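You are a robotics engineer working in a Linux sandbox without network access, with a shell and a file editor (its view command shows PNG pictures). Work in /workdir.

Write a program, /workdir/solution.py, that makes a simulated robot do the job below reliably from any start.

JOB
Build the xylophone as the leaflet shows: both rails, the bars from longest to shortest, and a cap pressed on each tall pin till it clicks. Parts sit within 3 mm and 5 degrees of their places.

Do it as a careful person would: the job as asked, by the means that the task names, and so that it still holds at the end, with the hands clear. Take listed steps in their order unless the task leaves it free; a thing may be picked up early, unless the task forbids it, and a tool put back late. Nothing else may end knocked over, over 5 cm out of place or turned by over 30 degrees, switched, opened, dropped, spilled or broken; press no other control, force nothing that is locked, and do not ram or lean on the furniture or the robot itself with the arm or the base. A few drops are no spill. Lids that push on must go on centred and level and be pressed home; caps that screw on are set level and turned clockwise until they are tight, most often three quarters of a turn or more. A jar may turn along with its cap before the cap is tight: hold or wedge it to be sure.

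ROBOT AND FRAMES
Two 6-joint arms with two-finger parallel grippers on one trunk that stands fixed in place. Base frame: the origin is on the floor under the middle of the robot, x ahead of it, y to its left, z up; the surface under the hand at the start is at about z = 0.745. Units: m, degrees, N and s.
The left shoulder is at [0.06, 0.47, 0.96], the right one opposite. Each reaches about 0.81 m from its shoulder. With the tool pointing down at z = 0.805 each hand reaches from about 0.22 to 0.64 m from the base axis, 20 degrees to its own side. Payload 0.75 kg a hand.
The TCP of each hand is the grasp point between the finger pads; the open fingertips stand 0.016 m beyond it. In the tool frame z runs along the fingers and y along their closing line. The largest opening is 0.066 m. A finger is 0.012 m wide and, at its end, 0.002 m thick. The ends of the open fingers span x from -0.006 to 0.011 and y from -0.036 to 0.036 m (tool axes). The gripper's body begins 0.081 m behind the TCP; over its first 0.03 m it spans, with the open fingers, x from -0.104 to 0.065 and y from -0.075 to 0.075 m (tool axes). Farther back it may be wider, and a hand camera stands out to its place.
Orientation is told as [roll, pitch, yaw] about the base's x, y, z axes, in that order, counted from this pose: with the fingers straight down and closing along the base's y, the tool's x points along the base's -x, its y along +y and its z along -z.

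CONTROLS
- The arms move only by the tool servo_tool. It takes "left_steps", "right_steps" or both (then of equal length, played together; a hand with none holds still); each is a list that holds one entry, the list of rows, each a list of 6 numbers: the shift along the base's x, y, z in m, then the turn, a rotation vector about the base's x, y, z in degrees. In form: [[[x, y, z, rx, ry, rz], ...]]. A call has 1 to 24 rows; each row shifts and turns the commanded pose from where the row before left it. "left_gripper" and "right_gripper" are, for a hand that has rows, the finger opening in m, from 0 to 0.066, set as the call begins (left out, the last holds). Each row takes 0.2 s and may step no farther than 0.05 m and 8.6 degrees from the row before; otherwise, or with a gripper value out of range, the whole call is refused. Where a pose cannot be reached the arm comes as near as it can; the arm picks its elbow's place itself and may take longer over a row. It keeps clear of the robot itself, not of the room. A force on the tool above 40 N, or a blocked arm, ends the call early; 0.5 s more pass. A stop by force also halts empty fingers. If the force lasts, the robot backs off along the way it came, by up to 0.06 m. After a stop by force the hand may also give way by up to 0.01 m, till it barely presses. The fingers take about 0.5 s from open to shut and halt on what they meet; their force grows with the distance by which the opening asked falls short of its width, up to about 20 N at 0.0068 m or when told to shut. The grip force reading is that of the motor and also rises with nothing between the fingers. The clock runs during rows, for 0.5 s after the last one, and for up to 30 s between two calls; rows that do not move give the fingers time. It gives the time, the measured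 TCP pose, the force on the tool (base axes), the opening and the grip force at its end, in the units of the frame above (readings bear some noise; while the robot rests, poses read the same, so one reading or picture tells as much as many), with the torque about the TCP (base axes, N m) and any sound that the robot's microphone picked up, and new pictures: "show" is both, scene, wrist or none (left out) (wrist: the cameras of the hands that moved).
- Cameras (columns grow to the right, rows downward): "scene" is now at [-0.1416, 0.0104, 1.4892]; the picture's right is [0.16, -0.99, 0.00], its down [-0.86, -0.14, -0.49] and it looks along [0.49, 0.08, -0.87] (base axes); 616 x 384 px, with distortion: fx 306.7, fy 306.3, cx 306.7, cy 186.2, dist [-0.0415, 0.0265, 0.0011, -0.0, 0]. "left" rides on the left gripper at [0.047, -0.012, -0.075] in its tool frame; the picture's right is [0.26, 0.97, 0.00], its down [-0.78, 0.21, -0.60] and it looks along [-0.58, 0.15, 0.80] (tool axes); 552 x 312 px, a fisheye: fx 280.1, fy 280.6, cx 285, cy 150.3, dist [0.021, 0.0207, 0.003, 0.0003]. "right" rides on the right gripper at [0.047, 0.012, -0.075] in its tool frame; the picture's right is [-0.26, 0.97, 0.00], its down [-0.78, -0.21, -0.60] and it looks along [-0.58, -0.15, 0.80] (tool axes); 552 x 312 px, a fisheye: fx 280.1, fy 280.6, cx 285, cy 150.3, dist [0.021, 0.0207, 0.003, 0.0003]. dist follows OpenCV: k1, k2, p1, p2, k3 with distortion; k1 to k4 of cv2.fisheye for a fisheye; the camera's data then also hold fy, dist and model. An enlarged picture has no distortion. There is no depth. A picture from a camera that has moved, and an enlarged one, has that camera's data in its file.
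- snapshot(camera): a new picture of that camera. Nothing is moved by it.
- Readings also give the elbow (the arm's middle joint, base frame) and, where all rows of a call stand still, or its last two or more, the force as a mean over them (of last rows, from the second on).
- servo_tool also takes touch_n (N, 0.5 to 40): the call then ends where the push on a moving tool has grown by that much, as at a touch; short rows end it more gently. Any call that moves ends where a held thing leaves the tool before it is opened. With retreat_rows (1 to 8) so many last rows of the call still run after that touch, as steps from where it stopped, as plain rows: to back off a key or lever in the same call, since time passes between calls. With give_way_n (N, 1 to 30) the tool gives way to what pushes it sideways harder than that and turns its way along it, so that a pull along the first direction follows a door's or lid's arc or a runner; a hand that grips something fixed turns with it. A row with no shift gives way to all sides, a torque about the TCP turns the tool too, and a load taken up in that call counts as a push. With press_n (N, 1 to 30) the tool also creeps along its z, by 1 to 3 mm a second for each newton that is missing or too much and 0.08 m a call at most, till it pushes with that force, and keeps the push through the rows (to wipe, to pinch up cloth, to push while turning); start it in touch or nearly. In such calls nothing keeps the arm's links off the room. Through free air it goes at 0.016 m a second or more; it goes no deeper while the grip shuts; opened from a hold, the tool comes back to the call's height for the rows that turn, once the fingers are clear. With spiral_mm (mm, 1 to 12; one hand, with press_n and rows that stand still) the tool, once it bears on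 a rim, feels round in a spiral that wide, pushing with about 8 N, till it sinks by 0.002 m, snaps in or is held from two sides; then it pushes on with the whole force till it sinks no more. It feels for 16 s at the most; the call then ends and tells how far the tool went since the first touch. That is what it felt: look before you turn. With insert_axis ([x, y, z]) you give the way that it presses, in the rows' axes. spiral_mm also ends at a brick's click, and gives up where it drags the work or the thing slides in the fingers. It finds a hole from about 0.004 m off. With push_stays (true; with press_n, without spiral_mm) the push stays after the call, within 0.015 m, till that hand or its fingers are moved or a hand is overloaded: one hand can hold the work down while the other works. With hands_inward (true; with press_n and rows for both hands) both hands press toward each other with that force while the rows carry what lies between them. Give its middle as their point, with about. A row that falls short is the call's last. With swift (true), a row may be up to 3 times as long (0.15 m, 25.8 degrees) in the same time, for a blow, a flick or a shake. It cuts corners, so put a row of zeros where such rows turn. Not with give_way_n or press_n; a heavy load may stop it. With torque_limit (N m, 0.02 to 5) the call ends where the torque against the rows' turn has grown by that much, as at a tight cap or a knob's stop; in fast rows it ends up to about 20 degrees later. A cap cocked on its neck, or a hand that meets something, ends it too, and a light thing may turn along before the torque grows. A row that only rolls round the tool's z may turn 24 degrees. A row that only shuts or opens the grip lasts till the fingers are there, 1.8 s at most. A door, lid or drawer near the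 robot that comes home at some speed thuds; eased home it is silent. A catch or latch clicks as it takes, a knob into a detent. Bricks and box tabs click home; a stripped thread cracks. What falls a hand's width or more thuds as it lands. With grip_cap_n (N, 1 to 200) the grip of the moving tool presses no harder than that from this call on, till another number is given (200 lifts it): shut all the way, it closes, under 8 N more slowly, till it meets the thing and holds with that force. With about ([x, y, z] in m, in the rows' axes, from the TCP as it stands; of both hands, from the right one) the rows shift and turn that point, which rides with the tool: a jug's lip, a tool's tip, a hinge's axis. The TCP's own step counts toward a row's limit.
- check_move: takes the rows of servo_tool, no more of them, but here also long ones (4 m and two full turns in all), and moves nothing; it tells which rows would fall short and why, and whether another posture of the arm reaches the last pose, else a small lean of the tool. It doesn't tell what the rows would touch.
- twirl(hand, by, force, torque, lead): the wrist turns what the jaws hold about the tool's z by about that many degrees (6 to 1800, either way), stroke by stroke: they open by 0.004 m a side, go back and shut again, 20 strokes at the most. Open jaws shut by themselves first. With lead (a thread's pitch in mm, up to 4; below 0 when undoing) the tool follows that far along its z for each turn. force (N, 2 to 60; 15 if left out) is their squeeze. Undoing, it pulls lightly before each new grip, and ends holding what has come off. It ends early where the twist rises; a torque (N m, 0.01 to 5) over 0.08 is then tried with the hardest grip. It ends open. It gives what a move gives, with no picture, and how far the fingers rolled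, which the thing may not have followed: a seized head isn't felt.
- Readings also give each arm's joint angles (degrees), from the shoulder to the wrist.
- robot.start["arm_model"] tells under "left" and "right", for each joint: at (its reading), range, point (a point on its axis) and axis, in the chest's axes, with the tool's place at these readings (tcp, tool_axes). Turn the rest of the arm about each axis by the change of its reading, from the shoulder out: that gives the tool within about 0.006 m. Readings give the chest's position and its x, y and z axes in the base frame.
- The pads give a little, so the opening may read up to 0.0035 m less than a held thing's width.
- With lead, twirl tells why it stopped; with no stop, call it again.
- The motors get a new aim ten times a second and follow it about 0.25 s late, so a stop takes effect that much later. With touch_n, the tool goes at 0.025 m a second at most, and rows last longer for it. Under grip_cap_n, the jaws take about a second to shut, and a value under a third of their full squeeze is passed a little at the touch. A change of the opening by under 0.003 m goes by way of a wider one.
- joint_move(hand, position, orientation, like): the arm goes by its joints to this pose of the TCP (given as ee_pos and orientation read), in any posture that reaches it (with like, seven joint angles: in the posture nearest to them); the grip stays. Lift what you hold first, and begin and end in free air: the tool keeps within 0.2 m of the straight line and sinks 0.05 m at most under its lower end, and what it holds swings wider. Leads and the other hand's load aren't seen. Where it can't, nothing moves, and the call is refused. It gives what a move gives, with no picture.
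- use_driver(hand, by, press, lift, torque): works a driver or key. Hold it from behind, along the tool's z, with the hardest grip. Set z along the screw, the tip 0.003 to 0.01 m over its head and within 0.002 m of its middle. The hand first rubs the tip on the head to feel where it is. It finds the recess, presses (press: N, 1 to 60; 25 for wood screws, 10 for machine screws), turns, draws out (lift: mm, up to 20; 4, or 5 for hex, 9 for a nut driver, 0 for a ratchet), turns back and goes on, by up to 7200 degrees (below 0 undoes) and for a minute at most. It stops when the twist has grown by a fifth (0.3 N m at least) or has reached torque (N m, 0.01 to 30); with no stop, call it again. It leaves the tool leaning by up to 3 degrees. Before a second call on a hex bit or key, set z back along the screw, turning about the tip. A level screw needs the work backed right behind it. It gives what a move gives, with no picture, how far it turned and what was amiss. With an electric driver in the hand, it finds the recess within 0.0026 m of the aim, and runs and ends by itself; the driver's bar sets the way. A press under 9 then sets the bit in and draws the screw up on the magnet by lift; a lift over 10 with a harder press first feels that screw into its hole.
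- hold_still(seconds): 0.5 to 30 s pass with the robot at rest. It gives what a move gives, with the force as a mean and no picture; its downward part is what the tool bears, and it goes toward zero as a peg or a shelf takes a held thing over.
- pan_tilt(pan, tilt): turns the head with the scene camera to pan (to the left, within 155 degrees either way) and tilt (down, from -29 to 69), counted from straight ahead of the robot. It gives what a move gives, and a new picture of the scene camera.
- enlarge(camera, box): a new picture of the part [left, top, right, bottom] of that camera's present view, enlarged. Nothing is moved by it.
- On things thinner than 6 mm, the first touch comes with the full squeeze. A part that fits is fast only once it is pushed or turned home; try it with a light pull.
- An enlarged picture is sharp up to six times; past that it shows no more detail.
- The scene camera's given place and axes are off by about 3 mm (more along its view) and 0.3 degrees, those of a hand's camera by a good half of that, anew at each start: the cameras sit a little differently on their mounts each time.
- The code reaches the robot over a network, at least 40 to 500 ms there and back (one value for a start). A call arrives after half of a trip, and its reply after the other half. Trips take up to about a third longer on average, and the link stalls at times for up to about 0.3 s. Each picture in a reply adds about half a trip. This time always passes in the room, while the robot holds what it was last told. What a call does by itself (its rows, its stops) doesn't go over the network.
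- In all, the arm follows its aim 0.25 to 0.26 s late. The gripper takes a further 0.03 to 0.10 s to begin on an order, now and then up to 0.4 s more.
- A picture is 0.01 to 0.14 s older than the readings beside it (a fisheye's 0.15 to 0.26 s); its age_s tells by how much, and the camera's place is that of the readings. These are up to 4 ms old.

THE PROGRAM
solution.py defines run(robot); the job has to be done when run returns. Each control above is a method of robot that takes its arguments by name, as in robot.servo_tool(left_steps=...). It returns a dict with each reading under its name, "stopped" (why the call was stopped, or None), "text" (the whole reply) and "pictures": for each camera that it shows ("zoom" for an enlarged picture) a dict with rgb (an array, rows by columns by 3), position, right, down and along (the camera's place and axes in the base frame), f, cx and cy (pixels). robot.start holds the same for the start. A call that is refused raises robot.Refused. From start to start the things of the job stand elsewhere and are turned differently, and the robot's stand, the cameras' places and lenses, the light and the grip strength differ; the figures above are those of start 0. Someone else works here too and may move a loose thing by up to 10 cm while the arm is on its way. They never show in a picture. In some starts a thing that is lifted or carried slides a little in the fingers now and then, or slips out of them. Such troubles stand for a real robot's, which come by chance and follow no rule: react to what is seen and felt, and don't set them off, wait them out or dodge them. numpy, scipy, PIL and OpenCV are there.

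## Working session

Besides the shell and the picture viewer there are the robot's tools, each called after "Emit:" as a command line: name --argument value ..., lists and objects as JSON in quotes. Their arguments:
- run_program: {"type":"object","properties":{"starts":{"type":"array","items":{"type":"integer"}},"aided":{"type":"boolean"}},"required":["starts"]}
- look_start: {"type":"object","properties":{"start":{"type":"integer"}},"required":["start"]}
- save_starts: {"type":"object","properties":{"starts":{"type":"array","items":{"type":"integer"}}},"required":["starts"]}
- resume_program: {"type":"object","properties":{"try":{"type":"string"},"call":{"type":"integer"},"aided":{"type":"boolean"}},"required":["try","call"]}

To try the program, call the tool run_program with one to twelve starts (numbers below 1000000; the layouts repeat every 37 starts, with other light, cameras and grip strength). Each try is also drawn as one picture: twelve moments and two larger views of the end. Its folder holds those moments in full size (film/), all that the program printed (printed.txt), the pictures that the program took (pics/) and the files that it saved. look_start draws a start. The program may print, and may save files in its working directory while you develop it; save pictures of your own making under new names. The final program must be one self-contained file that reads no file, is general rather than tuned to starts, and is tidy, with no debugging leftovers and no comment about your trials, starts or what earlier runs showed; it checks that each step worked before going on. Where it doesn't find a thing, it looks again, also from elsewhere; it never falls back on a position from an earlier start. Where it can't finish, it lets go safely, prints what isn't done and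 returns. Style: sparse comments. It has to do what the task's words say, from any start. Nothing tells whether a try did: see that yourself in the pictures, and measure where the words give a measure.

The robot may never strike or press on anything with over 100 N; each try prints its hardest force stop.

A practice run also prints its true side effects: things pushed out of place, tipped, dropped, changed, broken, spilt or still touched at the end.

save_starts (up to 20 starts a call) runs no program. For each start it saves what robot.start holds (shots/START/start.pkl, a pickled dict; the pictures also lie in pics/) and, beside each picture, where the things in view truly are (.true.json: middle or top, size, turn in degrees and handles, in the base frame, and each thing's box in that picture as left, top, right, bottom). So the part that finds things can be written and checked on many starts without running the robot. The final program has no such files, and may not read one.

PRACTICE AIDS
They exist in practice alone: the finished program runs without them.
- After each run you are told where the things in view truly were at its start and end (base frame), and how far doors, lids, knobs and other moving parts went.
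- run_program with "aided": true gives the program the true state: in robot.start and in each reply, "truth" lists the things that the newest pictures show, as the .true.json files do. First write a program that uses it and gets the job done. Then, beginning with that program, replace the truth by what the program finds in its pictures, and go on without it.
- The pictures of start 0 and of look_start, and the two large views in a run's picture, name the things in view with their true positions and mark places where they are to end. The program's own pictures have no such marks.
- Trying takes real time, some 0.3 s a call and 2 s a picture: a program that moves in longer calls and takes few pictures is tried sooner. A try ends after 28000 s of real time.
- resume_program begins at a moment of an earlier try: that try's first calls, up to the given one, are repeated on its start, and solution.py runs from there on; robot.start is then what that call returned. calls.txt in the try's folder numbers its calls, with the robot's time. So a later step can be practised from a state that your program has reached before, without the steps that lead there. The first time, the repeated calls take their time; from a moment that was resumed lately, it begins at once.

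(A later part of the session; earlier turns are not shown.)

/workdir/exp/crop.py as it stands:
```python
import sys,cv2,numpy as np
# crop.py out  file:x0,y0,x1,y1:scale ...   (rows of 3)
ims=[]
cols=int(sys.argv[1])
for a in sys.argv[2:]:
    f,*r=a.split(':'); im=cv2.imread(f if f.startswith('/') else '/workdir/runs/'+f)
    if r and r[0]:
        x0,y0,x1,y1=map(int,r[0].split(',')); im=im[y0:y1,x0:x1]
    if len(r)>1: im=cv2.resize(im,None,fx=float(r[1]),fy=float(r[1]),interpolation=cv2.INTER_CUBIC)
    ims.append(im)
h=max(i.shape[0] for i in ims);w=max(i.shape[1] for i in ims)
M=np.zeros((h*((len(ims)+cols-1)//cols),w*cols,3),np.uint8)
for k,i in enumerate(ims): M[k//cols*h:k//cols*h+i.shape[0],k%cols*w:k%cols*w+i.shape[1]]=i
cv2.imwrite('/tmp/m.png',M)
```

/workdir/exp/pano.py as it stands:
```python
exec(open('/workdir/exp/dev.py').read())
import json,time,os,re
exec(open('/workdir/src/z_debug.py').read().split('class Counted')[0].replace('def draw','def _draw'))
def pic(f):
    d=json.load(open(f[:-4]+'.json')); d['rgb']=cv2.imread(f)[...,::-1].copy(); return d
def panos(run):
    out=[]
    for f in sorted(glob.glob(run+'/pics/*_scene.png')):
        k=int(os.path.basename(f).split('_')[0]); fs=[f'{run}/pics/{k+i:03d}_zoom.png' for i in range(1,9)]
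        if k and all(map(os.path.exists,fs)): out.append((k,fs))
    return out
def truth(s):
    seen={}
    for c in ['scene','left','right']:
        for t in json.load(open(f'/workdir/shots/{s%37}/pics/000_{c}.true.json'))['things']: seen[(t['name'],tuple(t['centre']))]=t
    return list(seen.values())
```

```bash
cd /workdir; grep -E "MOVE|TROUBLE|!!|pop|DONE|FAILED|END|survey |sight |check|pulled" runs/041_start133/log.txt | cut -c1-200
```

```text
survey 18 loose; 8 caps []
  pulled [-12.1 -24.6 -6.5 -0.6 -0.2 -0.3] 7.70
  pulled [-13.8 -27.8 -7.5 -0.1 -0.2 0.1] 7.70
survey 18 loose; 8 caps []
MOVE the maple rail left from 0.474,0.083,0.756 t1 to 0.43,0.11,90 u65 z9 l30 c1 gap30 call49 t79
sight the maple rail 0.93 338 0.40 bra:0.85 gre:0.94 hol:1.00 map:0.97 [0.4 -1.0 0.3 -1.1 -0.0 0.3]
  pic 7 sight the maple rail
MOVE the maple rail left from 0.435,0.113,0.756 t0 to seat u-91 z9 l30 c0 gap30 call69 t112
sight the maple rail 0.87 179 0.40 bra:0.85 gre:0.90 map:0.83 [0.9 1.4 7.8 -85.7 -2.5 2.9]
  pic 10 sight the maple rail
MOVE the maple rail left from 0.436,0.112,0.764 t86 to 0.43,0.11,-90 u-21 z28 l0 c1 gap16 call73 t123
sight the maple rail 0.86 309 0.57 bra:0.85 gre:0.86 hol:0.71 map:0.91 [-0.6 -0.1 -0.4 -1.5 -0.0 -0.0]
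  pic 11 sight the maple rail
MOVE the maple rail left from 0.435,0.113,0.756 t0 to seat u-91 z9 l30 c0 gap30 call89 t152
sight the maple rail 0.84 156 0.44 bra:0.79 gre:0.73 map:1.00 [3.9 2.6 7.2 -83.5 1.4 -1.0]
  pic 14 sight the maple rail
MOVE the maple rail left from 0.438,0.110,0.763 t83 to 0.43,0.11,-90 u-21 z28 l0 c1 gap16 call92 t161
sight the maple rail 0.84 300 0.54 bra:0.84 gre:0.93 hol:0.62 map:0.68 [-0.0 -1.6 -0.2 -4.1 0.0 -0.3]
  pic 15 sight the maple rail
MOVE the maple rail left from 0.435,0.113,0.756 t0 to seat u-91 z9 l30 c0 gap30 call111 t192
sight the maple rail 0.82 151 0.42 bra:0.69 gre:0.73 map:1.00 [2.1 3.3 7.0 -82.3 2.6 -2.3]
  pic 18 sight the maple rail
MOVE the maple rail left from 0.439,0.111,0.763 t82 to 0.43,0.11,-90 u-21 z28 l0 c1 gap16 call115 t203
sight the maple rail 0.87 321 0.49 bra:0.83 gre:0.91 hol:0.54 map:0.97 [0.5 -1.3 -0.0 -4.3 -0.1 -0.3]
  pic 19 sight the maple rail
MOVE the maple rail left from 0.435,0.113,0.756 t0 to seat u-91 z9 l30 c0 gap30 call131 t232
sight the maple rail 0.87 164 0.48 bra:0.87 gre:0.76 map:1.00 [0.8 2.3 6.5 -84.0 1.6 -0.9]
  pic 22 sight the maple rail
MOVE the maple rail left from 0.438,0.113,0.762 t84 to 0.43,0.11,-90 u-21 z28 l0 c1 gap16 call134 t241
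sight the maple rail 0.88 315 0.54 bra:0.82 gre:0.92 hol:0.54 map:0.96 [-0.2 -2.0 0.3 -3.2 0.0 -0.4]
  pic 23 sight the maple rail
MOVE the maple rail left from 0.435,0.113,0.756 t0 to seat u-91 z9 l30 c0 gap30 call152 t273
sight the maple rail 0.84 154 0.41 bra:0.76 gre:0.73 map:1.00 [0.6 2.5 6.1 -85.0 1.1 -0.5]
  pic 26 sight the maple rail
MOVE the maple rail left from 0.438,0.113,0.762 t85 to 0.43,0.11,-90 u-21 z28 l0 c1 gap16 call156 t285
sight the maple rail 0.86 304 0.57 bra:0.83 gre:0.87 hol:0.62 map:0.97 [0.2 -1.6 0.7 -2.4 -0.1 -0.2]
  pic 27 sight the maple rail
MOVE the maple rail left from 0.435,0.113,0.756 t0 to seat u-91 z9 l30 c0 gap30 call174 t316
sight the maple rail 0.86 166 0.40 bra:0.89 gre:0.73 map:1.00 [1.5 2.9 6.1 -85.7 0.7 -0.2]
  pic 30 sight the maple rail
MOVE the maple rail left from 0.438,0.112,0.762 t86 to 0.43,0.11,-90 u-21 z28 l0 c1 gap16 call178 t328
sight the maple rail 0.85 306 0.54 bra:0.84 gre:0.92 hol:0.58 map:0.81 [0.2 -0.7 0.4 -1.4 -0.1 0.0]
  pic 31 sight the maple rail
MOVE the maple rail left from 0.435,0.113,0.756 t0 to seat u-91 z9 l30 c0 gap30 call196 t359
sight the maple rail 0.82 154 0.39 bra:0.82 gre:0.68 map:1.00 [0.4 3.0 6.5 -84.6 1.2 -0.9]
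  pic 34 sight the maple rail
MOVE the maple rail left from 0.438,0.113,0.762 t85 to 0.43,0.11,-90 u-21 z28 l0 c1 gap16 call199 t368
sight the maple rail 0.88 309 0.53 bra:0.86 gre:0.89 hol:0.62 map:0.95 [-0.2 -0.8 -0.1 -2.3 -0.1 0.0]
  pic 35 sight the maple rail
MOVE the maple rail left from 0.435,0.113,0.756 t0 to seat u-91 z9 l30 c0 gap30 call215 t397
sight the maple rail 0.83 157 0.41 bra:0.87 gre:0.65 map:1.00 [-1.7 3.4 7.0 -84.8 0.6 -0.1]
  pic 38 sight the maple rail
FAILED ['the maple rail', 'the walnut rail', 'bar 1', 'bar 2', 'bar 3', 'bar 4', 'bar 5', 'bar 6', 'bar 7', 'bar 8', '8 of the caps']
END calls 220 clock 413.40 real 604.56 cpu 42.29
```

```bash
cd /workdir && grep -E "MOVE|TROUBLE|!!|pop|DONE|FAILED|END|  down|at grip|fingers " runs/041_start303/log.txt | cut -c1-170 | head -150
```

```text
MOVE a cap left from 0.624,0.072,0.756 t0 to 0.32,0.03,60 u-2 z10 l30 c6 gap19 call13 t14
fingers [45.3 -12.2 -72.3]
  down 4.18 [-1.1 1.4 2.4]
  at grip 1.81 [-1.0 1.5 1.6 -0.2 -0.1 0.1]
MOVE the maple rail right from 0.414,0.001,0.756 t1 to seat u-91 z9 l30 c0 gap30 call45 t93
fingers [47.4 12.8 -71.7]
  down 5.48 [-9.0 -6.6 9.5]
  at grip 3.85 [4.3 1.7 -3.3 -0.5 0.5 -0.1]
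TROUBLE the fingers are stopped on their way down
MOVE the maple rail left from 0.412,0.001,0.756 t3 to seat u-91 z9 l30 c0 gap30 call82 t166
  down 0.13 [-5.7 4.7 3.9]
  at grip 0.42 [0.2 -0.4 -0.1 0.1 0.0 -0.2]
MOVE the walnut rail left from 0.361,0.000,0.757 t1 to seat u-91 z9 l30 c0 gap30 call109 t211
  down 0.44 [-6.2 5.4 4.6]
  at grip 2.25 [-1.8 1.7 0.5 -0.2 -0.1 -0.1]
MOVE bar 1 left from 0.563,0.251,0.756 t0 to seat u-49 z9 l30 c1 gap38 call136 t245
  down -1.18 [1.5 -1.3 3.4]
  at grip 0.34 [-0.0 0.3 0.1 -0.0 0.1 0.2]
MOVE bar 2 left from 0.493,0.380,0.756 t0 to seat u-47 z9 l30 c0 gap38 call163 t287
  down 0.51 [-12.2 5.1 3.7]
  at grip 1.55 [0.1 -0.8 2.0 0.1 0.0 0.3]
MOVE bar 3 left from 0.361,0.405,0.754 t8 to seat u-44 z9 l18 c1 gap38 call189 t322
  down -0.31 [1.3 -0.9 3.7]
  at grip 0.53 [0.2 -0.5 0.3 -0.0 0.1 0.0]
MOVE bar 4 left from 0.416,0.290,0.756 t0 to seat u-42 z9 l30 c0 gap38 call216 t362
  down 0.22 [2.0 0.0 3.2]
  at grip 0.73 [-0.8 0.2 0.2 -0.1 0.0 -0.3]
MOVE bar 5 right from 0.533,-0.337,0.756 t0 to seat u-40 z9 l18 c2 gap38 call252 t417
  down 4.28 [0.4 -2.6 11.7]
  at grip 2.35 [0.9 1.0 -4.0 -0.3 0.2 -0.4]
TROUBLE the fingers are stopped on their way down
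MOVE bar 5 right from 0.532,-0.339,0.754 t1 to seat u-30 z9 l25 c1 gap38 call271 t441
  down 5.70 [-13.6 -6.3 7.5]
  at grip 3.44 [0.7 -1.3 -5.6 0.4 0.0 0.3]
TROUBLE the fingers are stopped on their way down
MOVE bar 5 right from 0.536,-0.339,0.755 t1 to seat u-30 z9 l34 c3 gap38 call290 t467
  down 4.70 [-2.3 -1.2 9.6]
  at grip 2.39 [2.0 0.6 -4.0 -0.0 0.3 -0.1]
TROUBLE the fingers are stopped on their way down
MOVE bar 5 right from 0.532,-0.337,0.755 t1 to seat u-20 z9 l30 c4 gap38 call308 t491
  down 4.30 [-4.2 -1.8 8.7]
  at grip 2.25 [1.9 -0.7 -3.8 0.2 0.2 0.0]
TROUBLE the fingers are stopped on their way down
MOVE bar 5 right from 0.533,-0.337,0.756 t0 to seat u-61 z9 l18 c5 gap38 call328 t519
  down 4.71 [-12.4 -7.4 9.0]
  at grip 2.38 [1.5 -0.9 -4.2 0.2 0.1 -0.2]
TROUBLE the fingers are stopped on their way down
MOVE bar 5 right from 0.533,-0.337,0.756 t0 to seat u-30 z9 l30 c5 gap38 call346 t548
  down 4.57 [-9.6 -0.2 10.2]
  at grip 3.05 [1.5 1.9 -4.2 -0.4 0.2 0.1]
TROUBLE the fingers are stopped on their way down
MOVE bar 5 right from 0.531,-0.337,0.756 t0 to seat u-30 z9 l30 c7 gap38 call365 t576
  down 4.61 [-10.2 -6.7 5.5]
  at grip 2.59 [2.7 -1.2 -3.6 0.2 0.2 0.0]
TROUBLE the fingers are stopped on their way down
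MOVE bar 5 right from 0.531,-0.337,0.756 t0 to seat u-61 z9 l18 c7 gap38 call383 t604
  down 1.56 [6.0 0.1 7.8]
  at grip 1.38 [0.3 1.0 -1.7 -0.1 -0.2 -0.4]
MOVE bar 6 right from 0.425,-0.280,0.756 t0 to seat u-29 z9 l30 c1 gap38 call412 t654
  down 4.43 [-1.6 -1.3 10.9]
  at grip 2.28 [2.0 0.7 -3.7 -0.1 0.5 -0.5]
TROUBLE the fingers are stopped on their way down
MOVE bar 6 right from 0.424,-0.279,0.756 t1 to seat u-38 z9 l30 c2 gap38 call431 t682
  down 4.47 [-9.7 -8.5 12.3]
  at grip 2.55 [3.2 -0.2 -3.3 0.1 0.2 0.2]
TROUBLE the fingers are stopped on their way down
MOVE bar 6 right from 0.427,-0.280,0.756 t1 to seat u-48 z9 l18 c4 gap38 call450 t709
  down 4.32 [-2.0 -1.2 14.3]
  at grip 2.53 [1.9 1.2 -3.9 -0.2 -0.0 -0.0]
TROUBLE the fingers are stopped on their way down
MOVE bar 6 right from 0.424,-0.280,0.756 t1 to seat u-48 z8 l10 c4 gap38 call468 t733
  down 4.18 [-0.9 0.5 8.3]
  at grip 2.00 [0.3 -0.3 -3.9 0.0 0.0 -0.1]
TROUBLE the fingers are stopped on their way down
MOVE bar 6 right from 0.425,-0.280,0.756 t0 to seat u0 z9 l18 c5 gap38 call489 t761
  down 4.73 [-8.6 -6.4 12.0]
  at grip 2.86 [1.1 -1.6 -4.5 0.2 0.1 0.1]
TROUBLE the fingers are stopped on their way down
MOVE bar 6 right from 0.425,-0.280,0.756 t0 to seat u0 z9 l18 c5 gap38 call506 t786
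  down 4.15 [-12.0 -4.6 13.1]
  at grip 2.26 [2.0 0.5 -3.5 -0.1 0.2 0.2]
TROUBLE the fingers are stopped on their way down
MOVE bar 6 right from 0.425,-0.280,0.756 t0 to seat u-38 z9 l34 c6 gap38 call522 t808
  down 4.79 [-7.6 -7.4 8.1]
  at grip 2.59 [2.0 -0.9 -4.2 0.5 0.1 0.2]
TROUBLE the fingers are stopped on their way down
MOVE bar 6 right from 0.425,-0.280,0.756 t0 to seat u-58 z12 l34 c6 gap38 call543 t838
  down 1.48 [-8.3 -0.1 9.3]
  at grip 0.78 [0.6 -0.0 -1.4 -0.2 0.0 0.2]
MOVE bar 7 right from 0.596,-0.273,0.756 t0 to seat u-36 z9 l18 c1 gap38 call571 t886
  down 5.12 [-5.2 -0.8 3.1]
  at grip 4.09 [1.3 3.2 -4.5 -0.9 0.5 0.3]
TROUBLE the fingers are stopped on their way down
MOVE bar 7 right from 0.594,-0.273,0.755 t0 to seat u-36 z9 l34 c2 gap38 call592 t911
  down 3.99 [-11.3 -3.0 8.0]
  at grip 2.63 [2.1 1.8 -3.0 -0.3 0.4 -0.2]
TROUBLE the fingers are stopped on their way down
MOVE bar 7 right from 0.592,-0.272,0.755 t0 to seat u-36 z7 l0 c3 gap38 call611 t936
  down 3.68 [2.9 2.4 7.7]
  at grip 3.63 [-1.1 -2.8 -3.7 0.4 -0.1 0.0]
TROUBLE the fingers are stopped on their way down
MOVE bar 7 right from 0.594,-0.271,0.755 t0 to seat u36 z7 l0 c3 gap38 call631 t963
  down 3.76 [-9.3 -3.9 6.0]
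  at grip 2.76 [2.1 0.4 -3.6 -0.3 0.1 -0.1]
TROUBLE the fingers are stopped on their way down
MOVE bar 7 right from 0.593,-0.272,0.756 t0 to seat u36 z7 l0 c3 gap38 call651 t990
  down 3.63 [-17.1 -6.0 6.9]
  at grip 1.87 [0.0 -0.8 -3.3 0.1 0.1 -0.2]
TROUBLE bar 7 has slid in the fingers too far for the arm's reach
MOVE bar 7 right from 0.380,-0.151,0.756 t0 to seat u-36 z9 l25 c1 gap38 call699 t1063
  down 4.63 [-11.8 -9.4 8.0]
  at grip 2.51 [0.9 0.7 -4.3 -0.6 0.1 -0.1]
TROUBLE the fingers are stopped on their way down
MOVE bar 7 right from 0.380,-0.151,0.756 t0 to seat u-27 z9 l18 c2 gap38 call719 t1091
  down 4.05 [-2.9 -0.9 10.6]
  at grip 2.67 [2.1 -1.3 -3.6 0.3 0.5 -0.0]
TROUBLE the fingers are stopped on their way down
MOVE bar 7 right from 0.380,-0.151,0.756 t0 to seat u-36 z9 l25 c3 gap38 call739 t1119
  down 4.61 [-11.4 -7.2 11.4]
  at grip 2.80 [1.8 1.8 -3.9 -0.3 -0.1 -0.4]
TROUBLE the fingers are stopped on their way down
FAILED ['bar 7', 'bar 8', '8 of the caps']
END calls 751 clock 1146.90 real 1832.70 cpu 114.46
```

```bash
cd /workdir && sed -n 1,140p runs/041_start133/log.txt | cut -c1-190; python3 exp/crop.py 3 041_start133/d001.jpg 041_start133/d007.jpg 041_start133/d008.jpg 041_start133/d010.jpg 041_start133/d011.jpg 041_start133/d012.jpg
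```

```text
travel left 23 [-1.6 1.6 -0.5 -0.1 0.2 -0.0]
travel right 27 [0.4 -0.7 -0.0 0.0 0.1 0.2]
survey 18 loose; 8 caps []
  pic 1 survey
travel left 26 [-1.1 -1.7 1.0 -0.3 -0.1 -0.2]
fingers [44.9 -11.8 -70.9]
orient 0.90 737 [3.3 -12.4 5.2 -0.9 -1.6 -2.9] True [-0.7 -0.3 -0.1 0.8 -1.8 0.9] [-0.4 2.2 -1.6]
  pic 2 orient
travel left 33 [2.3 -0.1 -0.5 -0.2 0.3 0.2]
orient 0.88 857 [2.3 3.2 -0.6 -0.0 -0.3 0.1] True [-0.5 -0.1 0.0 0.9 -2.3 1.1] [-1.8 3.3 -0.3]
  pic 3 orient
travel left 25 [-0.1 0.4 -0.7 -0.1 -0.0 0.1]
orient 0.80 771 [0.4 -0.3 0.0 0.0 -0.1 -0.1] True [-0.5 -0.2 0.1 1.0 -2.3 1.0] [-1.5 3.2 -0.3]
  pic 4 orient
travel left 6 [-0.1 -0.8 2.9 0.5 0.1 -0.3]
base 0.96 90 0.34 dow:0.85 woo:1.00 [-0.6 -0.4 0.7 0.0 -0.0 -0.1]
  pic 5 base
  down -0.43 [-0.8 1.5 3.3]
  at grip 0.58 [-0.6 0.3 0.2 0.1 -0.1 0.1]
  pulled [-12.1 -24.6 -6.5 -0.6 -0.2 -0.3] 7.70
  pulled [-13.8 -27.8 -7.5 -0.1 -0.2 0.1] 7.70
travel left 23 [0.0 -0.2 -0.5 0.0 0.2 -0.0]
survey 18 loose; 8 caps []
  pic 6 survey
MOVE the maple rail left from 0.474,0.083,0.756 t1 to 0.43,0.11,90 u65 z9 l30 c1 gap30 call49 t79
travel left 23 [3.5 -0.4 -2.5 0.3 -0.0 0.3]
orient 0.90 614 [0.1 0.3 -0.8 0.1 0.0 -0.3] True
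sight the maple rail 0.93 338 0.40 bra:0.85 gre:0.94 hol:1.00 map:0.97 [0.4 -1.0 0.3 -1.1 -0.0 0.3]
  pic 7 sight the maple rail
  down 4.32 [-7.1 6.1 4.1]
  at grip 0.68 [-0.7 0.0 1.1 -0.0 -0.2 0.1]
  gripped 17.40 [-0.6 0.2 1.1 -0.1 -0.2 0.2]
held 0.82 301 0.55 bra:0.85 gre:0.72 hol:1.00 map:0.94 [0.1 -0.3 0.1 -0.5 0.1 -0.2] gap 17.40
  pic 8 held
travel left 34 [1.0 1.7 -0.4 -0.1 0.4 -0.4]
held 0.93 345 0.63 bra:0.85 gre:0.94 hol:0.82 map:1.00 [-0.1 -0.1 -0.1 -0.3 -0.1 0.1] gap 17.40
orient 0.76 128 [-0.0 0.2 -0.0 0.5 0.6 0.1] True
  put down [-0.1 -1.0 6.4 -0.2 -0.2 0.1]
MOVE the maple rail left from 0.435,0.113,0.756 t0 to seat u-91 z9 l30 c0 gap30 call69 t112
travel left 25 [1.3 -0.4 -2.6 0.4 0.0 0.2]
orient 0.40 250 [0.5 1.3 0.2 0.2 0.2 0.0] False
  pic 9 orient
  near the walnut rail 0.80 171 [-1.0 0.2 0.3 -0.3 0.0 0.0]
sight the maple rail 0.87 179 0.40 bra:0.85 gre:0.90 map:0.83 [0.9 1.4 7.8 -85.7 -2.5 2.9]
  pic 10 sight the maple rail
MOVE the maple rail left from 0.436,0.112,0.764 t86 to 0.43,0.11,-90 u-21 z28 l0 c1 gap16 call73 t123
travel left 39 [0.2 1.3 -1.7 -0.1 0.2 0.4]
orient 0.79 374 [0.4 -1.1 0.1 0.1 -0.1 -0.2] True
sight the maple rail 0.86 309 0.57 bra:0.85 gre:0.86 hol:0.71 map:0.91 [-0.6 -0.1 -0.4 -1.5 -0.0 -0.0]
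  pic 11 sight the maple rail
  down 4.40 [11.4 -6.9 -1.0]
  at grip 0.83 [0.9 -0.4 0.5 -0.1 0.1 -0.0]
  gripped 3.90 [-0.1 -1.0 1.8 0.1 -0.3 -0.0]
held 0.72 160 0.54 bra:0.77 gre:0.86 hol:0.60 map:0.34 [-1.2 -0.7 -1.5 -0.9 -0.3 -0.1] gap 3.90
  pic 12 held
travel left 17 [-3.5 0.1 2.3 -0.1 0.1 -0.1]
held 0.88 197 0.45 bra:0.83 gre:0.86 hol:0.96 map:0.94 [-0.0 -0.3 -0.2 -0.5 0.5 0.9] gap 3.90
orient 0.88 194 [-1.0 -0.5 -0.4 -0.1 0.1 -0.1] True
  put down [1.3 1.2 3.8 0.7 -0.1 -0.4]
MOVE the maple rail left from 0.435,0.113,0.756 t0 to seat u-91 z9 l30 c0 gap30 call89 t152
travel left 36 [2.0 -2.5 -1.0 0.0 -0.5 0.3]
orient 0.41 251 [0.6 0.9 0.7 -0.1 0.6 -0.0] False
  pic 13 orient
  near the walnut rail 0.84 179 [0.2 0.0 0.1 -0.2 -0.0 -0.0]
sight the maple rail 0.84 156 0.44 bra:0.79 gre:0.73 map:1.00 [3.9 2.6 7.2 -83.5 1.4 -1.0]
  pic 14 sight the maple rail
MOVE the maple rail left from 0.438,0.110,0.763 t83 to 0.43,0.11,-90 u-21 z28 l0 c1 gap16 call92 t161
travel left 39 [-0.1 -0.2 -1.2 -0.1 0.0 -0.3]
orient 0.73 375 [0.3 0.2 -0.3 0.2 -0.6 0.1] True
sight the maple rail 0.84 300 0.54 bra:0.84 gre:0.93 hol:0.62 map:0.68 [-0.0 -1.6 -0.2 -4.1 0.0 -0.3]
  pic 15 sight the maple rail
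  down -2.94 [17.8 -12.8 -1.5]
  at grip 1.95 [-0.3 1.7 -1.4 -0.3 0.3 0.2]
  gripped 3.90 [-0.5 1.3 -2.0 -0.0 0.1 -0.2]
  searched for the held part
held 0.82 202 0.60 bra:0.81 gre:0.93 hol:0.56 map:0.68 [1.4 0.4 -0.4 -1.3 -0.1 4.6] gap 3.80
  pic 16 held
travel left 18 [-1.8 0.1 1.0 -0.1 0.0 -0.2]
held 0.92 236 0.44 bra:0.89 gre:0.92 hol:0.96 map:0.96 [0.1 -0.1 -0.5 1.7 0.1 2.4] gap 4.20
orient 0.91 217 [-0.7 0.2 0.1 -0.1 0.1 0.0] True
  put down [1.8 1.3 4.4 0.4 -0.5 0.1]
MOVE the maple rail left from 0.435,0.113,0.756 t0 to seat u-91 z9 l30 c0 gap30 call111 t192
travel left 36 [0.2 -1.8 0.7 0.3 0.3 -0.1]
orient 0.41 253 [0.6 0.4 0.7 -0.2 0.3 0.0] False
  pic 17 orient
  near the walnut rail 0.85 177 [0.4 0.0 0.0 -0.0 -0.0 0.0]
sight the maple rail 0.82 151 0.42 bra:0.69 gre:0.73 map:1.00 [2.1 3.3 7.0 -82.3 2.6 -2.3]
  pic 18 sight the maple rail
MOVE the maple rail left from 0.439,0.111,0.763 t82 to 0.43,0.11,-90 u-21 z28 l0 c1 gap16 call115 t203
travel left 39 [-1.5 -0.9 1.2 0.2 0.0 0.1]
orient 0.72 372 [0.1 0.6 -0.0 0.3 -0.6 -0.1] True
sight the maple rail 0.87 321 0.49 bra:0.83 gre:0.91 hol:0.54 map:0.97 [0.5 -1.3 -0.0 -4.3 -0.1 -0.3]
  pic 19 sight the maple rail
  down 0.68 [20.2 -12.8 -5.0]
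  at grip 0.42 [-0.0 0.1 -0.7 -0.1 -0.0 -0.0]
  gripped 4.10 [-1.0 0.2 -1.1 -0.2 0.0 0.2]
held 0.85 209 0.59 bra:0.75 gre:0.93 hol:0.75 map:0.88 [0.1 -0.2 -1.5 -1.9 -0.0 0.3] gap 4.10
  pic 20 held
travel left 18 [-1.8 -0.6 2.8 0.5 -0.1 -0.3]
held 0.94 232 0.45 bra:0.89 gre:0.94 hol:1.00 map:0.97 [0.1 -0.2 -0.2 0.2 0.2 0.8] gap 4.10
orient 0.89 216 [-0.2 -0.5 0.3 0.1 -0.0 -0.0] True
  put down [-0.1 1.2 4.1 0.4 -0.3 0.1]
MOVE the maple rail left from 0.435,0.113,0.756 t0 to seat u-91 z9 l30 c0 gap30 call131 t232
travel left 36 [0.6 -2.1 -3.0 0.2 -0.2 0.3]
orient 0.41 255 [0.7 0.7 1.5 -0.1 0.2 -0.1] False
  pic 21 orient
  near the walnut rail 0.84 177 [0.2 0.1 -0.8 -0.0 -0.2 -0.1]
sight the maple rail 0.87 164 0.48 bra:0.87 gre:0.76 map:1.00 [0.8 2.3 6.5 -84.0 1.6 -0.9]
  pic 22 sight the maple rail
MOVE the maple rail left from 0.438,0.113,0.762 t84 to 0.43,0.11,-90 u-21 z28 l0 c1 gap16 call134 t241
travel left 39 [2.0 0.3 0.4 -0.0 0.4 -0.3]
orient 0.71 370 [0.4 0.1 -1.3 0.6 -1.2 -0.1] True
sight the maple rail 0.88 315 0.54 bra:0.82 gre:0.92 hol:0.54 map:0.96 [-0.2 -2.0 0.3 -3.2 0.0 -0.4]
  pic 23 sight the maple rail
  down -2.16 [19.9 -12.1 -5.3]
  at grip 2.31 [-0.8 2.0 -2.1 -0.0 0.2 0.6]
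  gripped 3.50 [-0.3 1.7 -2.2 -0.2 0.3 0.5]
  searched for the held part
held 0.82 209 0.60 bra:0.73 gre:0.89 hol:0.71 map:0.82 [2.0 1.2 -0.5 -1.4 0.5 4.3] gap 3.50
  pic 24 held
travel left 18 [-1.4 -0.5 1.6 -0.1 -0.1 -0.0]
held 0.94 240 0.48 bra:0.93 gre:0.97 hol:0.92 map:0.91 [0.2 0.0 -0.3 1.9 0.2 3.2] gap 4.30
orient 0.94 236 [-0.0 0.6 0.2 -0.1 0.0 0.2] True
  put down [0.1 -0.4 3.4 0.0 -0.2 -0.3]
MOVE the maple rail left from 0.435,0.113,0.756 t0 to seat u-91 z9 l30 c0 gap30 call152 t273
travel left 36 [0.3 -0.1 1.7 -0.2 -0.2 -0.0]
orient 0.43 261 [1.2 0.2 2.1 -0.1 -0.1 -0.0] False
  pic 25 orient
  near the walnut rail 0.84 177 [0.8 0.7 -0.9 -0.1 -0.2 -0.1]
sight the maple rail 0.84 154 0.41 bra:0.76 gre:0.73 map:1.00 [0.6 2.5 6.1 -85.0 1.1 -0.5]
  pic 26 sight the maple rail
MOVE the maple rail left from 0.438,0.113,0.762 t85 to 0.43,0.11,-90 u-21 z28 l0 c1 gap16 call156 t285
travel left 39 [1.5 -0.2 -1.7 -0.1 0.4 0.0]
orient 0.74 372 [-0.4 0.4 -0.9 0.2 -0.2 -0.3] True
sight the maple rail 0.86 304 0.57 bra:0.83 gre:0.87 hol:0.62 map:0.97 [0.2 -1.6 0.7 -2.4 -0.1 -0.2]
  pic 27 sight the maple rail
  down -2.80 [17.6 -12.5 -4.1]
  at grip 1.95 [0.4 -1.1 -2.4 0.1 -0.2 -0.3]
  gripped 4.00 [0.2 -0.6 -2.6 0.2 -0.2 -0.5]
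held 0.55 137 0.64 bra:0.53 gre:0.69 hol:0.32 map:0.27 [-0.6 -0.1 -1.1 -0.3 -0.4 2.9] gap 3.60
```

View /tmp/m.png

```text
read_image /tmp/m.png failed: ret.returncode=1, ret.stderr=b'convert: the picture is 7200x1500 pixels; each side may be at most 4096\n'
```

```bash
cd /workdir && python3 exp/crop.py 3 041_start133/d007.jpg 041_start133/d008.jpg 041_start133/d009.jpg 041_start133/d010.jpg 041_start133/d011.jpg 041_start133/d012.jpg; python3 -c "
import cv2
a=cv2.imread('runs/041_start133/d006.jpg');print(a.shape);cv2.imwrite('/tmp/s.png',cv2.resize(a,None,fx=.6,fy=.6,interpolation=cv2.INTER_AREA))"
```

```text
(750, 2400, 3)
```

View /tmp/m.png

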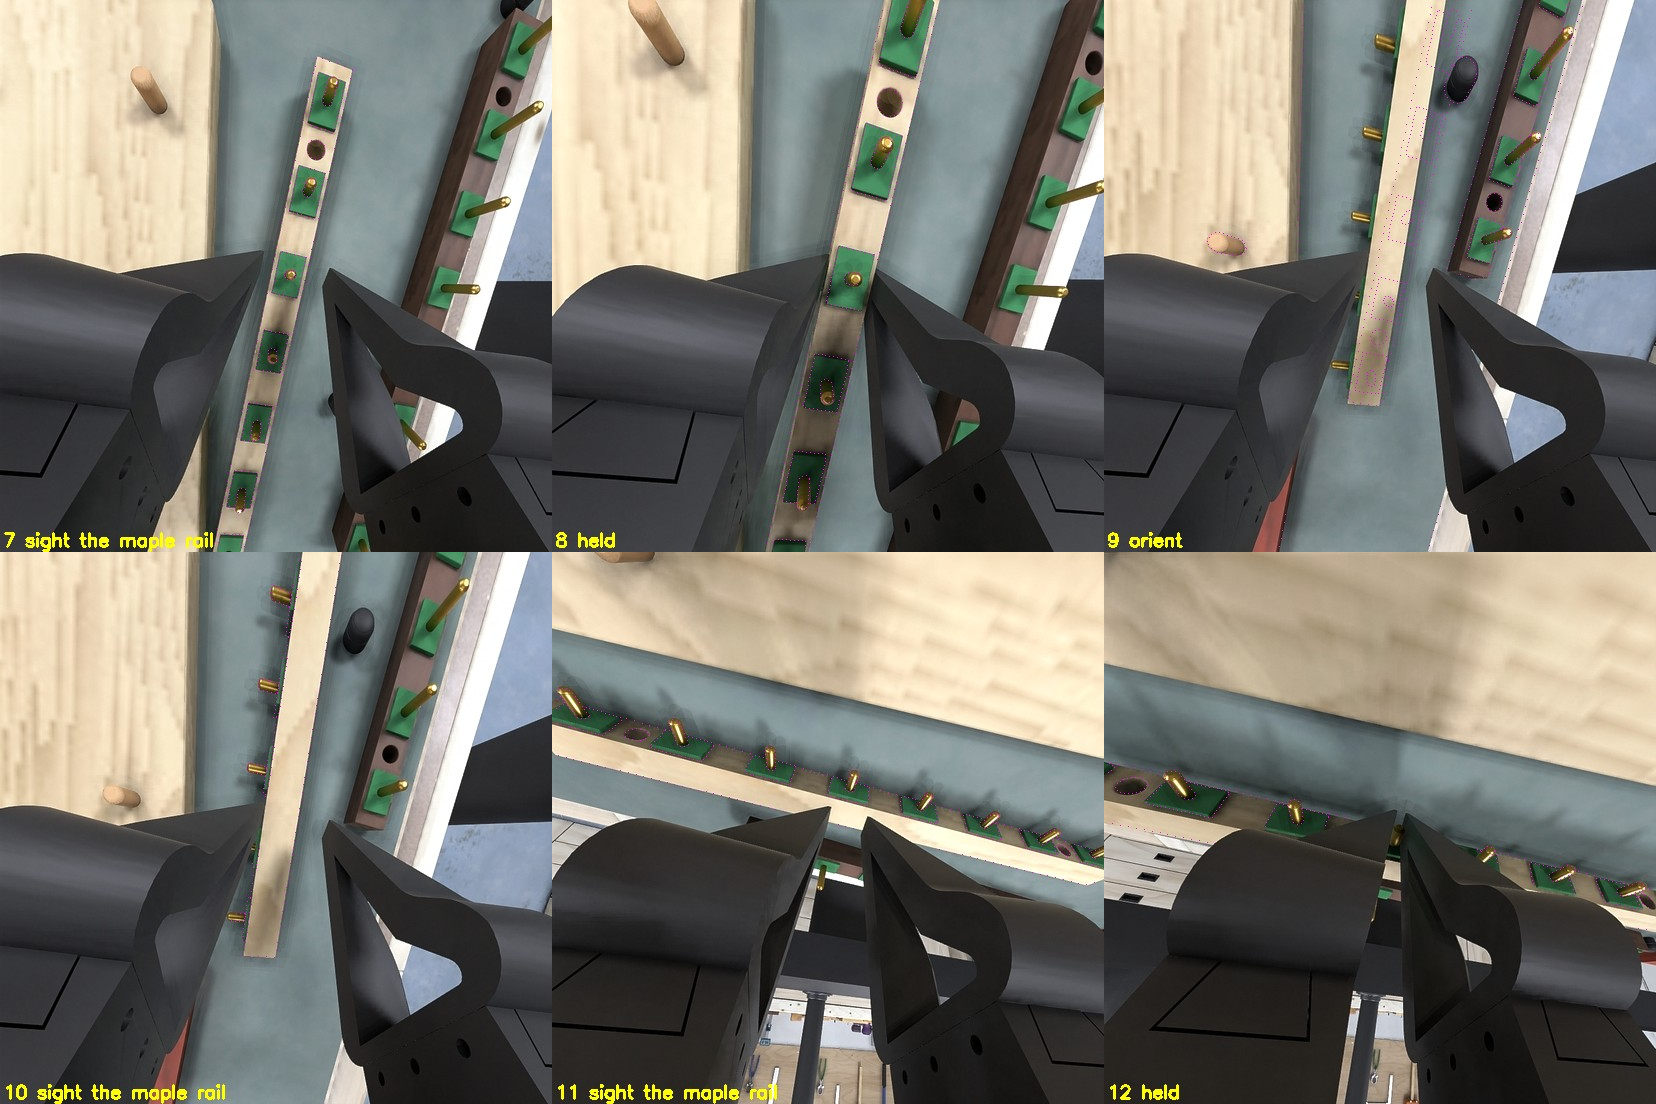

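View /tmp/s.png

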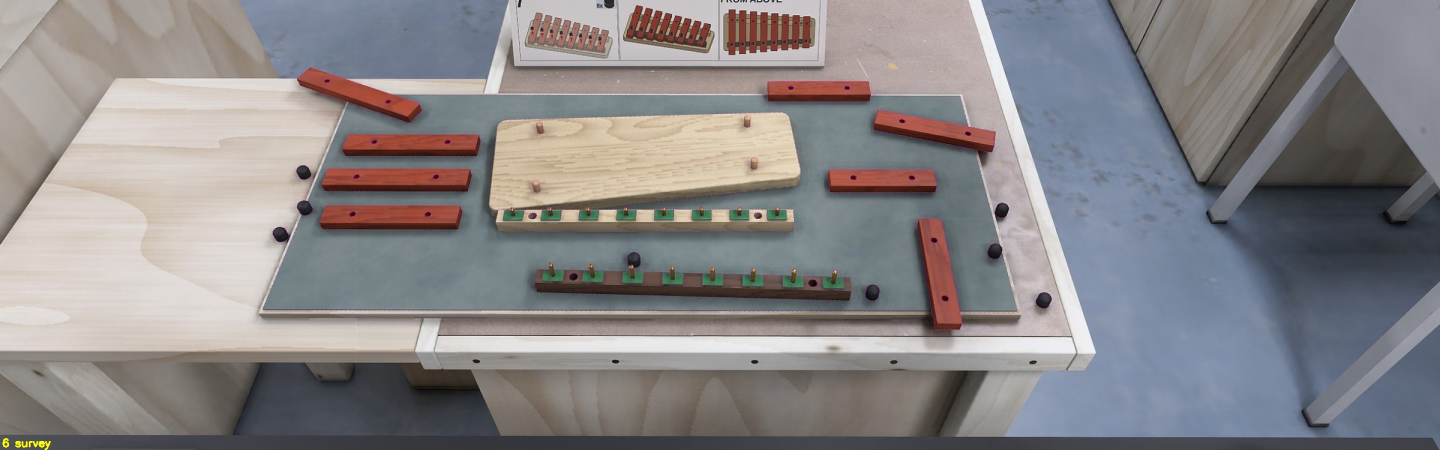

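```bash
cd /workdir && cat src/e_world.py; cat exp/rep.py; ls runs/041_start133/*.gz | head; grep -h "put down" runs/041_start*/log.txt | awk '{print $5}' | tr '\n' ' '
```

```text
# ---------------------------------------------------------------- the table and what is on it

CELL, CORNER, CELLS = 2 * MM, np.array([-0.1, -0.9]), (550, 900)
# The front edge and the top of the deck that carries the arms.
DECK = (0.185, 0.845)
# Beyond this a carried part is well over the table.
OVER_TABLE = 0.31
# How high parts are carried over things; a rail's free end may droop.
CLEARANCE = {"rail": 0.036, "bar": 0.016, "cap": 0.016}
DOWN = np.diag([-1.0, 1.0, -1.0])


class Part:
    """A piece of the kit: T is where it lies, on its pose on the base once it is fitted, fast whether it has clicked."""

    def __init__(self, kind, name, shapes, size, T=None):
        self.kind, self.name, self.shapes, self.size = kind, name, shapes, np.array(size)
        self.T, self.on, self.fast, self.sure, self.looks = T, None, False, False, 0
        cuts = np.linspace(-0.5, 0.5, int(size[0] / 0.02) + 2) * size[0]
        self.solids = [block((a + b) / 2, 0, 0, size[2], b - a, size[1]) for a, b in zip(cuts, cuts[1:])]
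        self.body = block(0, 0, 0, min(size[2], RAIL_H), size[0], size[1], 9)
        if kind in ("base", "cap"):
            self.solids = [V for _, V in shapes]
        self.solids += [V[::4] for colour, V in shapes if colour == "brass"]
        self.points = np.vstack(self.solids)

    def tilt(self):
        return np.arccos(np.clip(self.T[2, 2], -1, 1))

    def toppled(self):
        """A rail on its side is taken by a pin."""
        return self.kind == "rail" and self.tilt() > 55 * DEG

    def middle(self):
        return apply(self.T, EZ * self.size[2] / 2)


def new_cap(T):
    return Part("cap", "a cap", cap_shapes(), (2 * CAP_R, 2 * CAP_R, CAP_H), T)


def cells(P):
    return np.clip(np.round((P[..., :2] - CORNER) / CELL).astype(int), 0, np.array(CELLS) - 1)


def disc(radius):
    k = 2 * int(round(radius / CELL)) + 1
    return cv2.getStructuringElement(cv2.MORPH_ELLIPSE, (k, k))


def raise_to(z, V):
    at = cells(V)
    low, high = at.min(0), at.max(0) + 1
    patch = z[low[0]:high[0], low[1]:high[1]]
    mask = cv2.fillConvexPoly(np.zeros(patch.shape, np.uint8), cv2.convexHull((at - low)[:, ::-1].astype(np.int32)), 1)
    np.maximum(patch, mask * V[:, 2].max(), out=patch, casting="unsafe")


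def bare_floor():
    """Heights of the table and of the robot's own deck and feet."""
    z = np.full(CELLS, TABLE, np.float32)
    raise_to(z, block(0, 0, 0, DECK[1], 2 * DECK[0], 1.7))
    for y in (-0.47, 0.47):
        raise_to(z, ring(0.06, y, 0.93, 0.13))
    return z


class Ground:
    """A map of heights that tells how far points are above everything near them."""

    def __init__(self, floor, parts):
        self.z = floor.copy()
        for part in parts:
            for V in part.solids:
                raise_to(self.z, apply(part.T, V))
        self.grown = {}

    def height(self, P, near):
        k = int(round(near / CELL))
        if k not in self.grown:
            self.grown[k] = cv2.dilate(self.z, disc(near))
        at = cells(P)
        return self.grown[k][at[..., 0], at[..., 1]]

    def room(self, P, near):
        return (P[..., 2] - self.height(P, near)).min(-1)


def lean_rotation(azimuth, lean):
    """The tool with its camera toward azimuth and its fingers leaning that way."""
    return rot(EZ * (azimuth + np.pi)) @ rot(EY * lean) @ DOWN


def sweep(arm, goal, pull):
    """Poses from the hand's to goal, round the shoulder, turning the way that the wrist allows."""
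    ends = []
    for T in (arm.tool(), goal):
        w = T[:3, 3] - HAND * T[:3, 2] - arm.shoulder
        M = T[:3, :3] @ DOWN
        twist = np.arctan2(M[1, 0] - M[0, 1], M[0, 0] + M[1, 1])
        roll = arm.joints(T)[5]
        ends.append(np.r_[np.hypot(w[0], w[1]), heading(w), wrap(twist - heading(w) + roll) - roll, T[2, 3],
                          rotvec(rot(-EZ * twist) @ M)])
    a, b = ends
    d = b - a
    n = int(max(np.hypot(d[0], 0.6 * d[1]) / 0.012, abs(d[3]) / 0.012, (abs(d[1] + d[2]) + np.linalg.norm(d[4:])) / (3 * DEG))) + 1
    out = []
    for t in np.linspace(0, 1, n + 1):
        radius, bearing, spin, z, *tilt = a + t * d
        R = rot(EZ * (bearing + spin)) @ rot(tilt) @ DOWN
        radius -= pull * np.sin(np.pi * t)
        p = arm.shoulder + radius * np.array([np.cos(bearing), np.sin(bearing), 0]) + HAND * R[:, 2]
        out.append(pose([p[0], p[1], z], R))
    return out


def route(arm, goal, ground):
    """Joint waypoints to goal: up as far as needed, across and down. None if there is no clear way."""
    points = np.vstack([BODY, finger_points(arm.gap)] + ([apply(arm.held, arm.part.points)] if arm.part else []))
    margin = CLEARANCE[arm.part.kind] if arm.part else 0.022
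    best = None
    for pull in (0, 0.04, -0.05, 0.09, -0.1, 0.15):
        across = sweep(arm, goal, pull)
        need = np.array([margin - ground.room(apply(T, points), 0.012) for T in across])
        z = np.array([T[2, 3] for T in across])
        rise = np.maximum(z, np.maximum.accumulate((z + need)[::-1])[::-1]) - z
        fall = np.maximum(z, np.maximum.accumulate(z + need)) - z
        lift = np.maximum(np.minimum(rise, fall), 0)
        lift = np.max([np.maximum(lift[k] - 0.006 * np.abs(np.arange(len(z)) - k).clip(3) + 0.018, 0) * (lift[k] > 0)
                       for k in range(len(z))], 0)
        path = [shifted(across[0], EZ * h) for h in np.arange(0, lift[0], 0.006)]
        path += [shifted(T, EZ * h) for T, h in zip(across, lift)]
        path += [shifted(goal, EZ * h) for h in np.arange(0, lift[-1], 0.006)[::-1]]
        qs = arm.joints(np.array(path))
        low, high = np.minimum(LOW, qs[[0, -1]].min(0) - DEG), np.maximum(HIGH, qs[[0, -1]].max(0) + DEG / 2)
        ahead = np.array([(T @ arm.held if arm.part else goal)[0, 3] for T in across])
        cost = lift.max() + 0.2 * abs(pull) + 2 * max(min(*ahead[[0, -1]], OVER_TABLE) - ahead.min(), 0)
        if np.all((qs > low) & (qs < high)) and np.abs(np.diff(qs, axis=0)).max() < 20 * DEG and (best is None or cost < best[0]):
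            best = (cost, qs)
            if cost < 0.07:
                break
    if best is None:
        return None
    qs, pace = best[1], 2.4 if arm.part else 3.0
    # Near its full stretch the elbow turns fast, and needs more time.
    effort = np.r_[0, np.cumsum(np.maximum(np.abs(np.diff(qs[:, 2])) / (4 * DEG), 1))]
    last = effort[-1]
    marks = np.unique(np.clip(np.r_[np.arange(1, last - 1.5, pace), last - 1.5, last - 0.4, last], 0, last))
    return list(np.transpose([np.interp(marks, effort, angles) for angles in qs.T]))
exec(open('/workdir/exp/pano.py').read())
import gzip
def load(path):
    class Loader(pickle.Unpickler):
        def persistent_load(s,k): return None if k=='robot' else globals()[k]
    job=Loader(gzip.open(path)).load(); tb=job.table
    for a in job.arms: a.mishaps=getattr(a,"mishaps",[]); a.pops=[]
    tb.askew=[]; tb.head=getattr(tb,'head',np.array([-0.14,0,1.49]))
    for p in [tb.base]+tb.rails+tb.bars+tb.caps: p.sure=getattr(p,'sure',True); p.looks=0
    for i,b in enumerate(tb.bars): b.shapes=bar_shapes(i)
    return job
def calls(run):
    L=[l.split() for l in open(run+'/calls.txt') if l[0].isdigit()]
    z=sorted(glob.glob(run+'/pics/*_zoom.png'),key=lambda f:int(os.path.basename(f).split('_')[0]))
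    e=[int(l[0]) for l in L if l[3]=='enlarge']; assert len(e)==len(z),(len(e),len(z))
    return dict(zip(e,z)),[int(l[0]) for l in L if l[3]=='pan_tilt']
def states(run): return {int(s[-7:-3]):s for s in sorted(glob.glob(run+'/state*.gz'))}
def survey(run,call):
    P,_=calls(run); S=states(run); before=[c for c in S if c<call]
    v=stitch([pic(P[call+i]) for i in range(1,9)])
    if before: tb=load(S[max(before)]).table; v.balance(tb.gain)
    else: tb=Table(); v.balance(); tb.first_look(v)
    v.T=shifted(v.told,tb.head_error); return tb,v
def sighting(run,call):
    P,_=calls(run); job=load(states(run)[call]); log=open(run+'/log.txt').read()
    m=re.search(r'MOVE (.*?) (left|right) from ([-\d.]+),([-\d.]+),([-\d.]+).* gap(\d+) call%d '%call,log)
    arm=job.arms[m[2]=='right']; at=np.array([float(m[k]) for k in (3,4,5)])
    part=min([p for p in job.table.loose() if p.name==m[1]],key=lambda p:np.linalg.norm(p.T[:3,3]-at))
    a0=Arm(type('R',(),dict(start=pickle.load(open('/workdir/shots/%d/start.pkl'%(int(run.split('start')[1])%37),'rb'))))(),arm.name)
    seq=[P[c] for c in sorted(P) if c>call][:2]
    arm.q=inverse(shifted(View(pic(seq[0])).told@inv(a0.eye),-arm.shoulder)); arm.gap=int(m[6])*MM; arm.swung=False
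    arm.robot=type('R',(),dict(enlarge=lambda s,**k:{'pictures':{'zoom':pic(seq.pop(0))}}))()
    return job,arm,part
show=draw
runs/041_start133/state0013.gz
runs/041_start133/state0069.gz
runs/041_start133/state0073.gz
runs/041_start133/state0089.gz
runs/041_start133/state0092.gz
runs/041_start133/state0111.gz
runs/041_start133/state0115.gz
runs/041_start133/state0131.gz
runs/041_start133/state0134.gz
runs/041_start133/state0152.gz
-0.2 1.0 6.4 3.8 4.4 4.1 3.4 3.2 3.5 3.6 0.3 0.0 0.5 1.0 -0.5 -0.9 -0.4 -0.5 0.6 0.5 0.6 0.3 -0.1 3.2 1.9 -0.7 -0.0 0.1 -0.1 0.3 3.2 -1.7 -0.8 1.8 0.4 -1.0 -0.1 -0.5 -0.0 -0.4 -0.3 -2.0 2.5 2.1 0.1 
```

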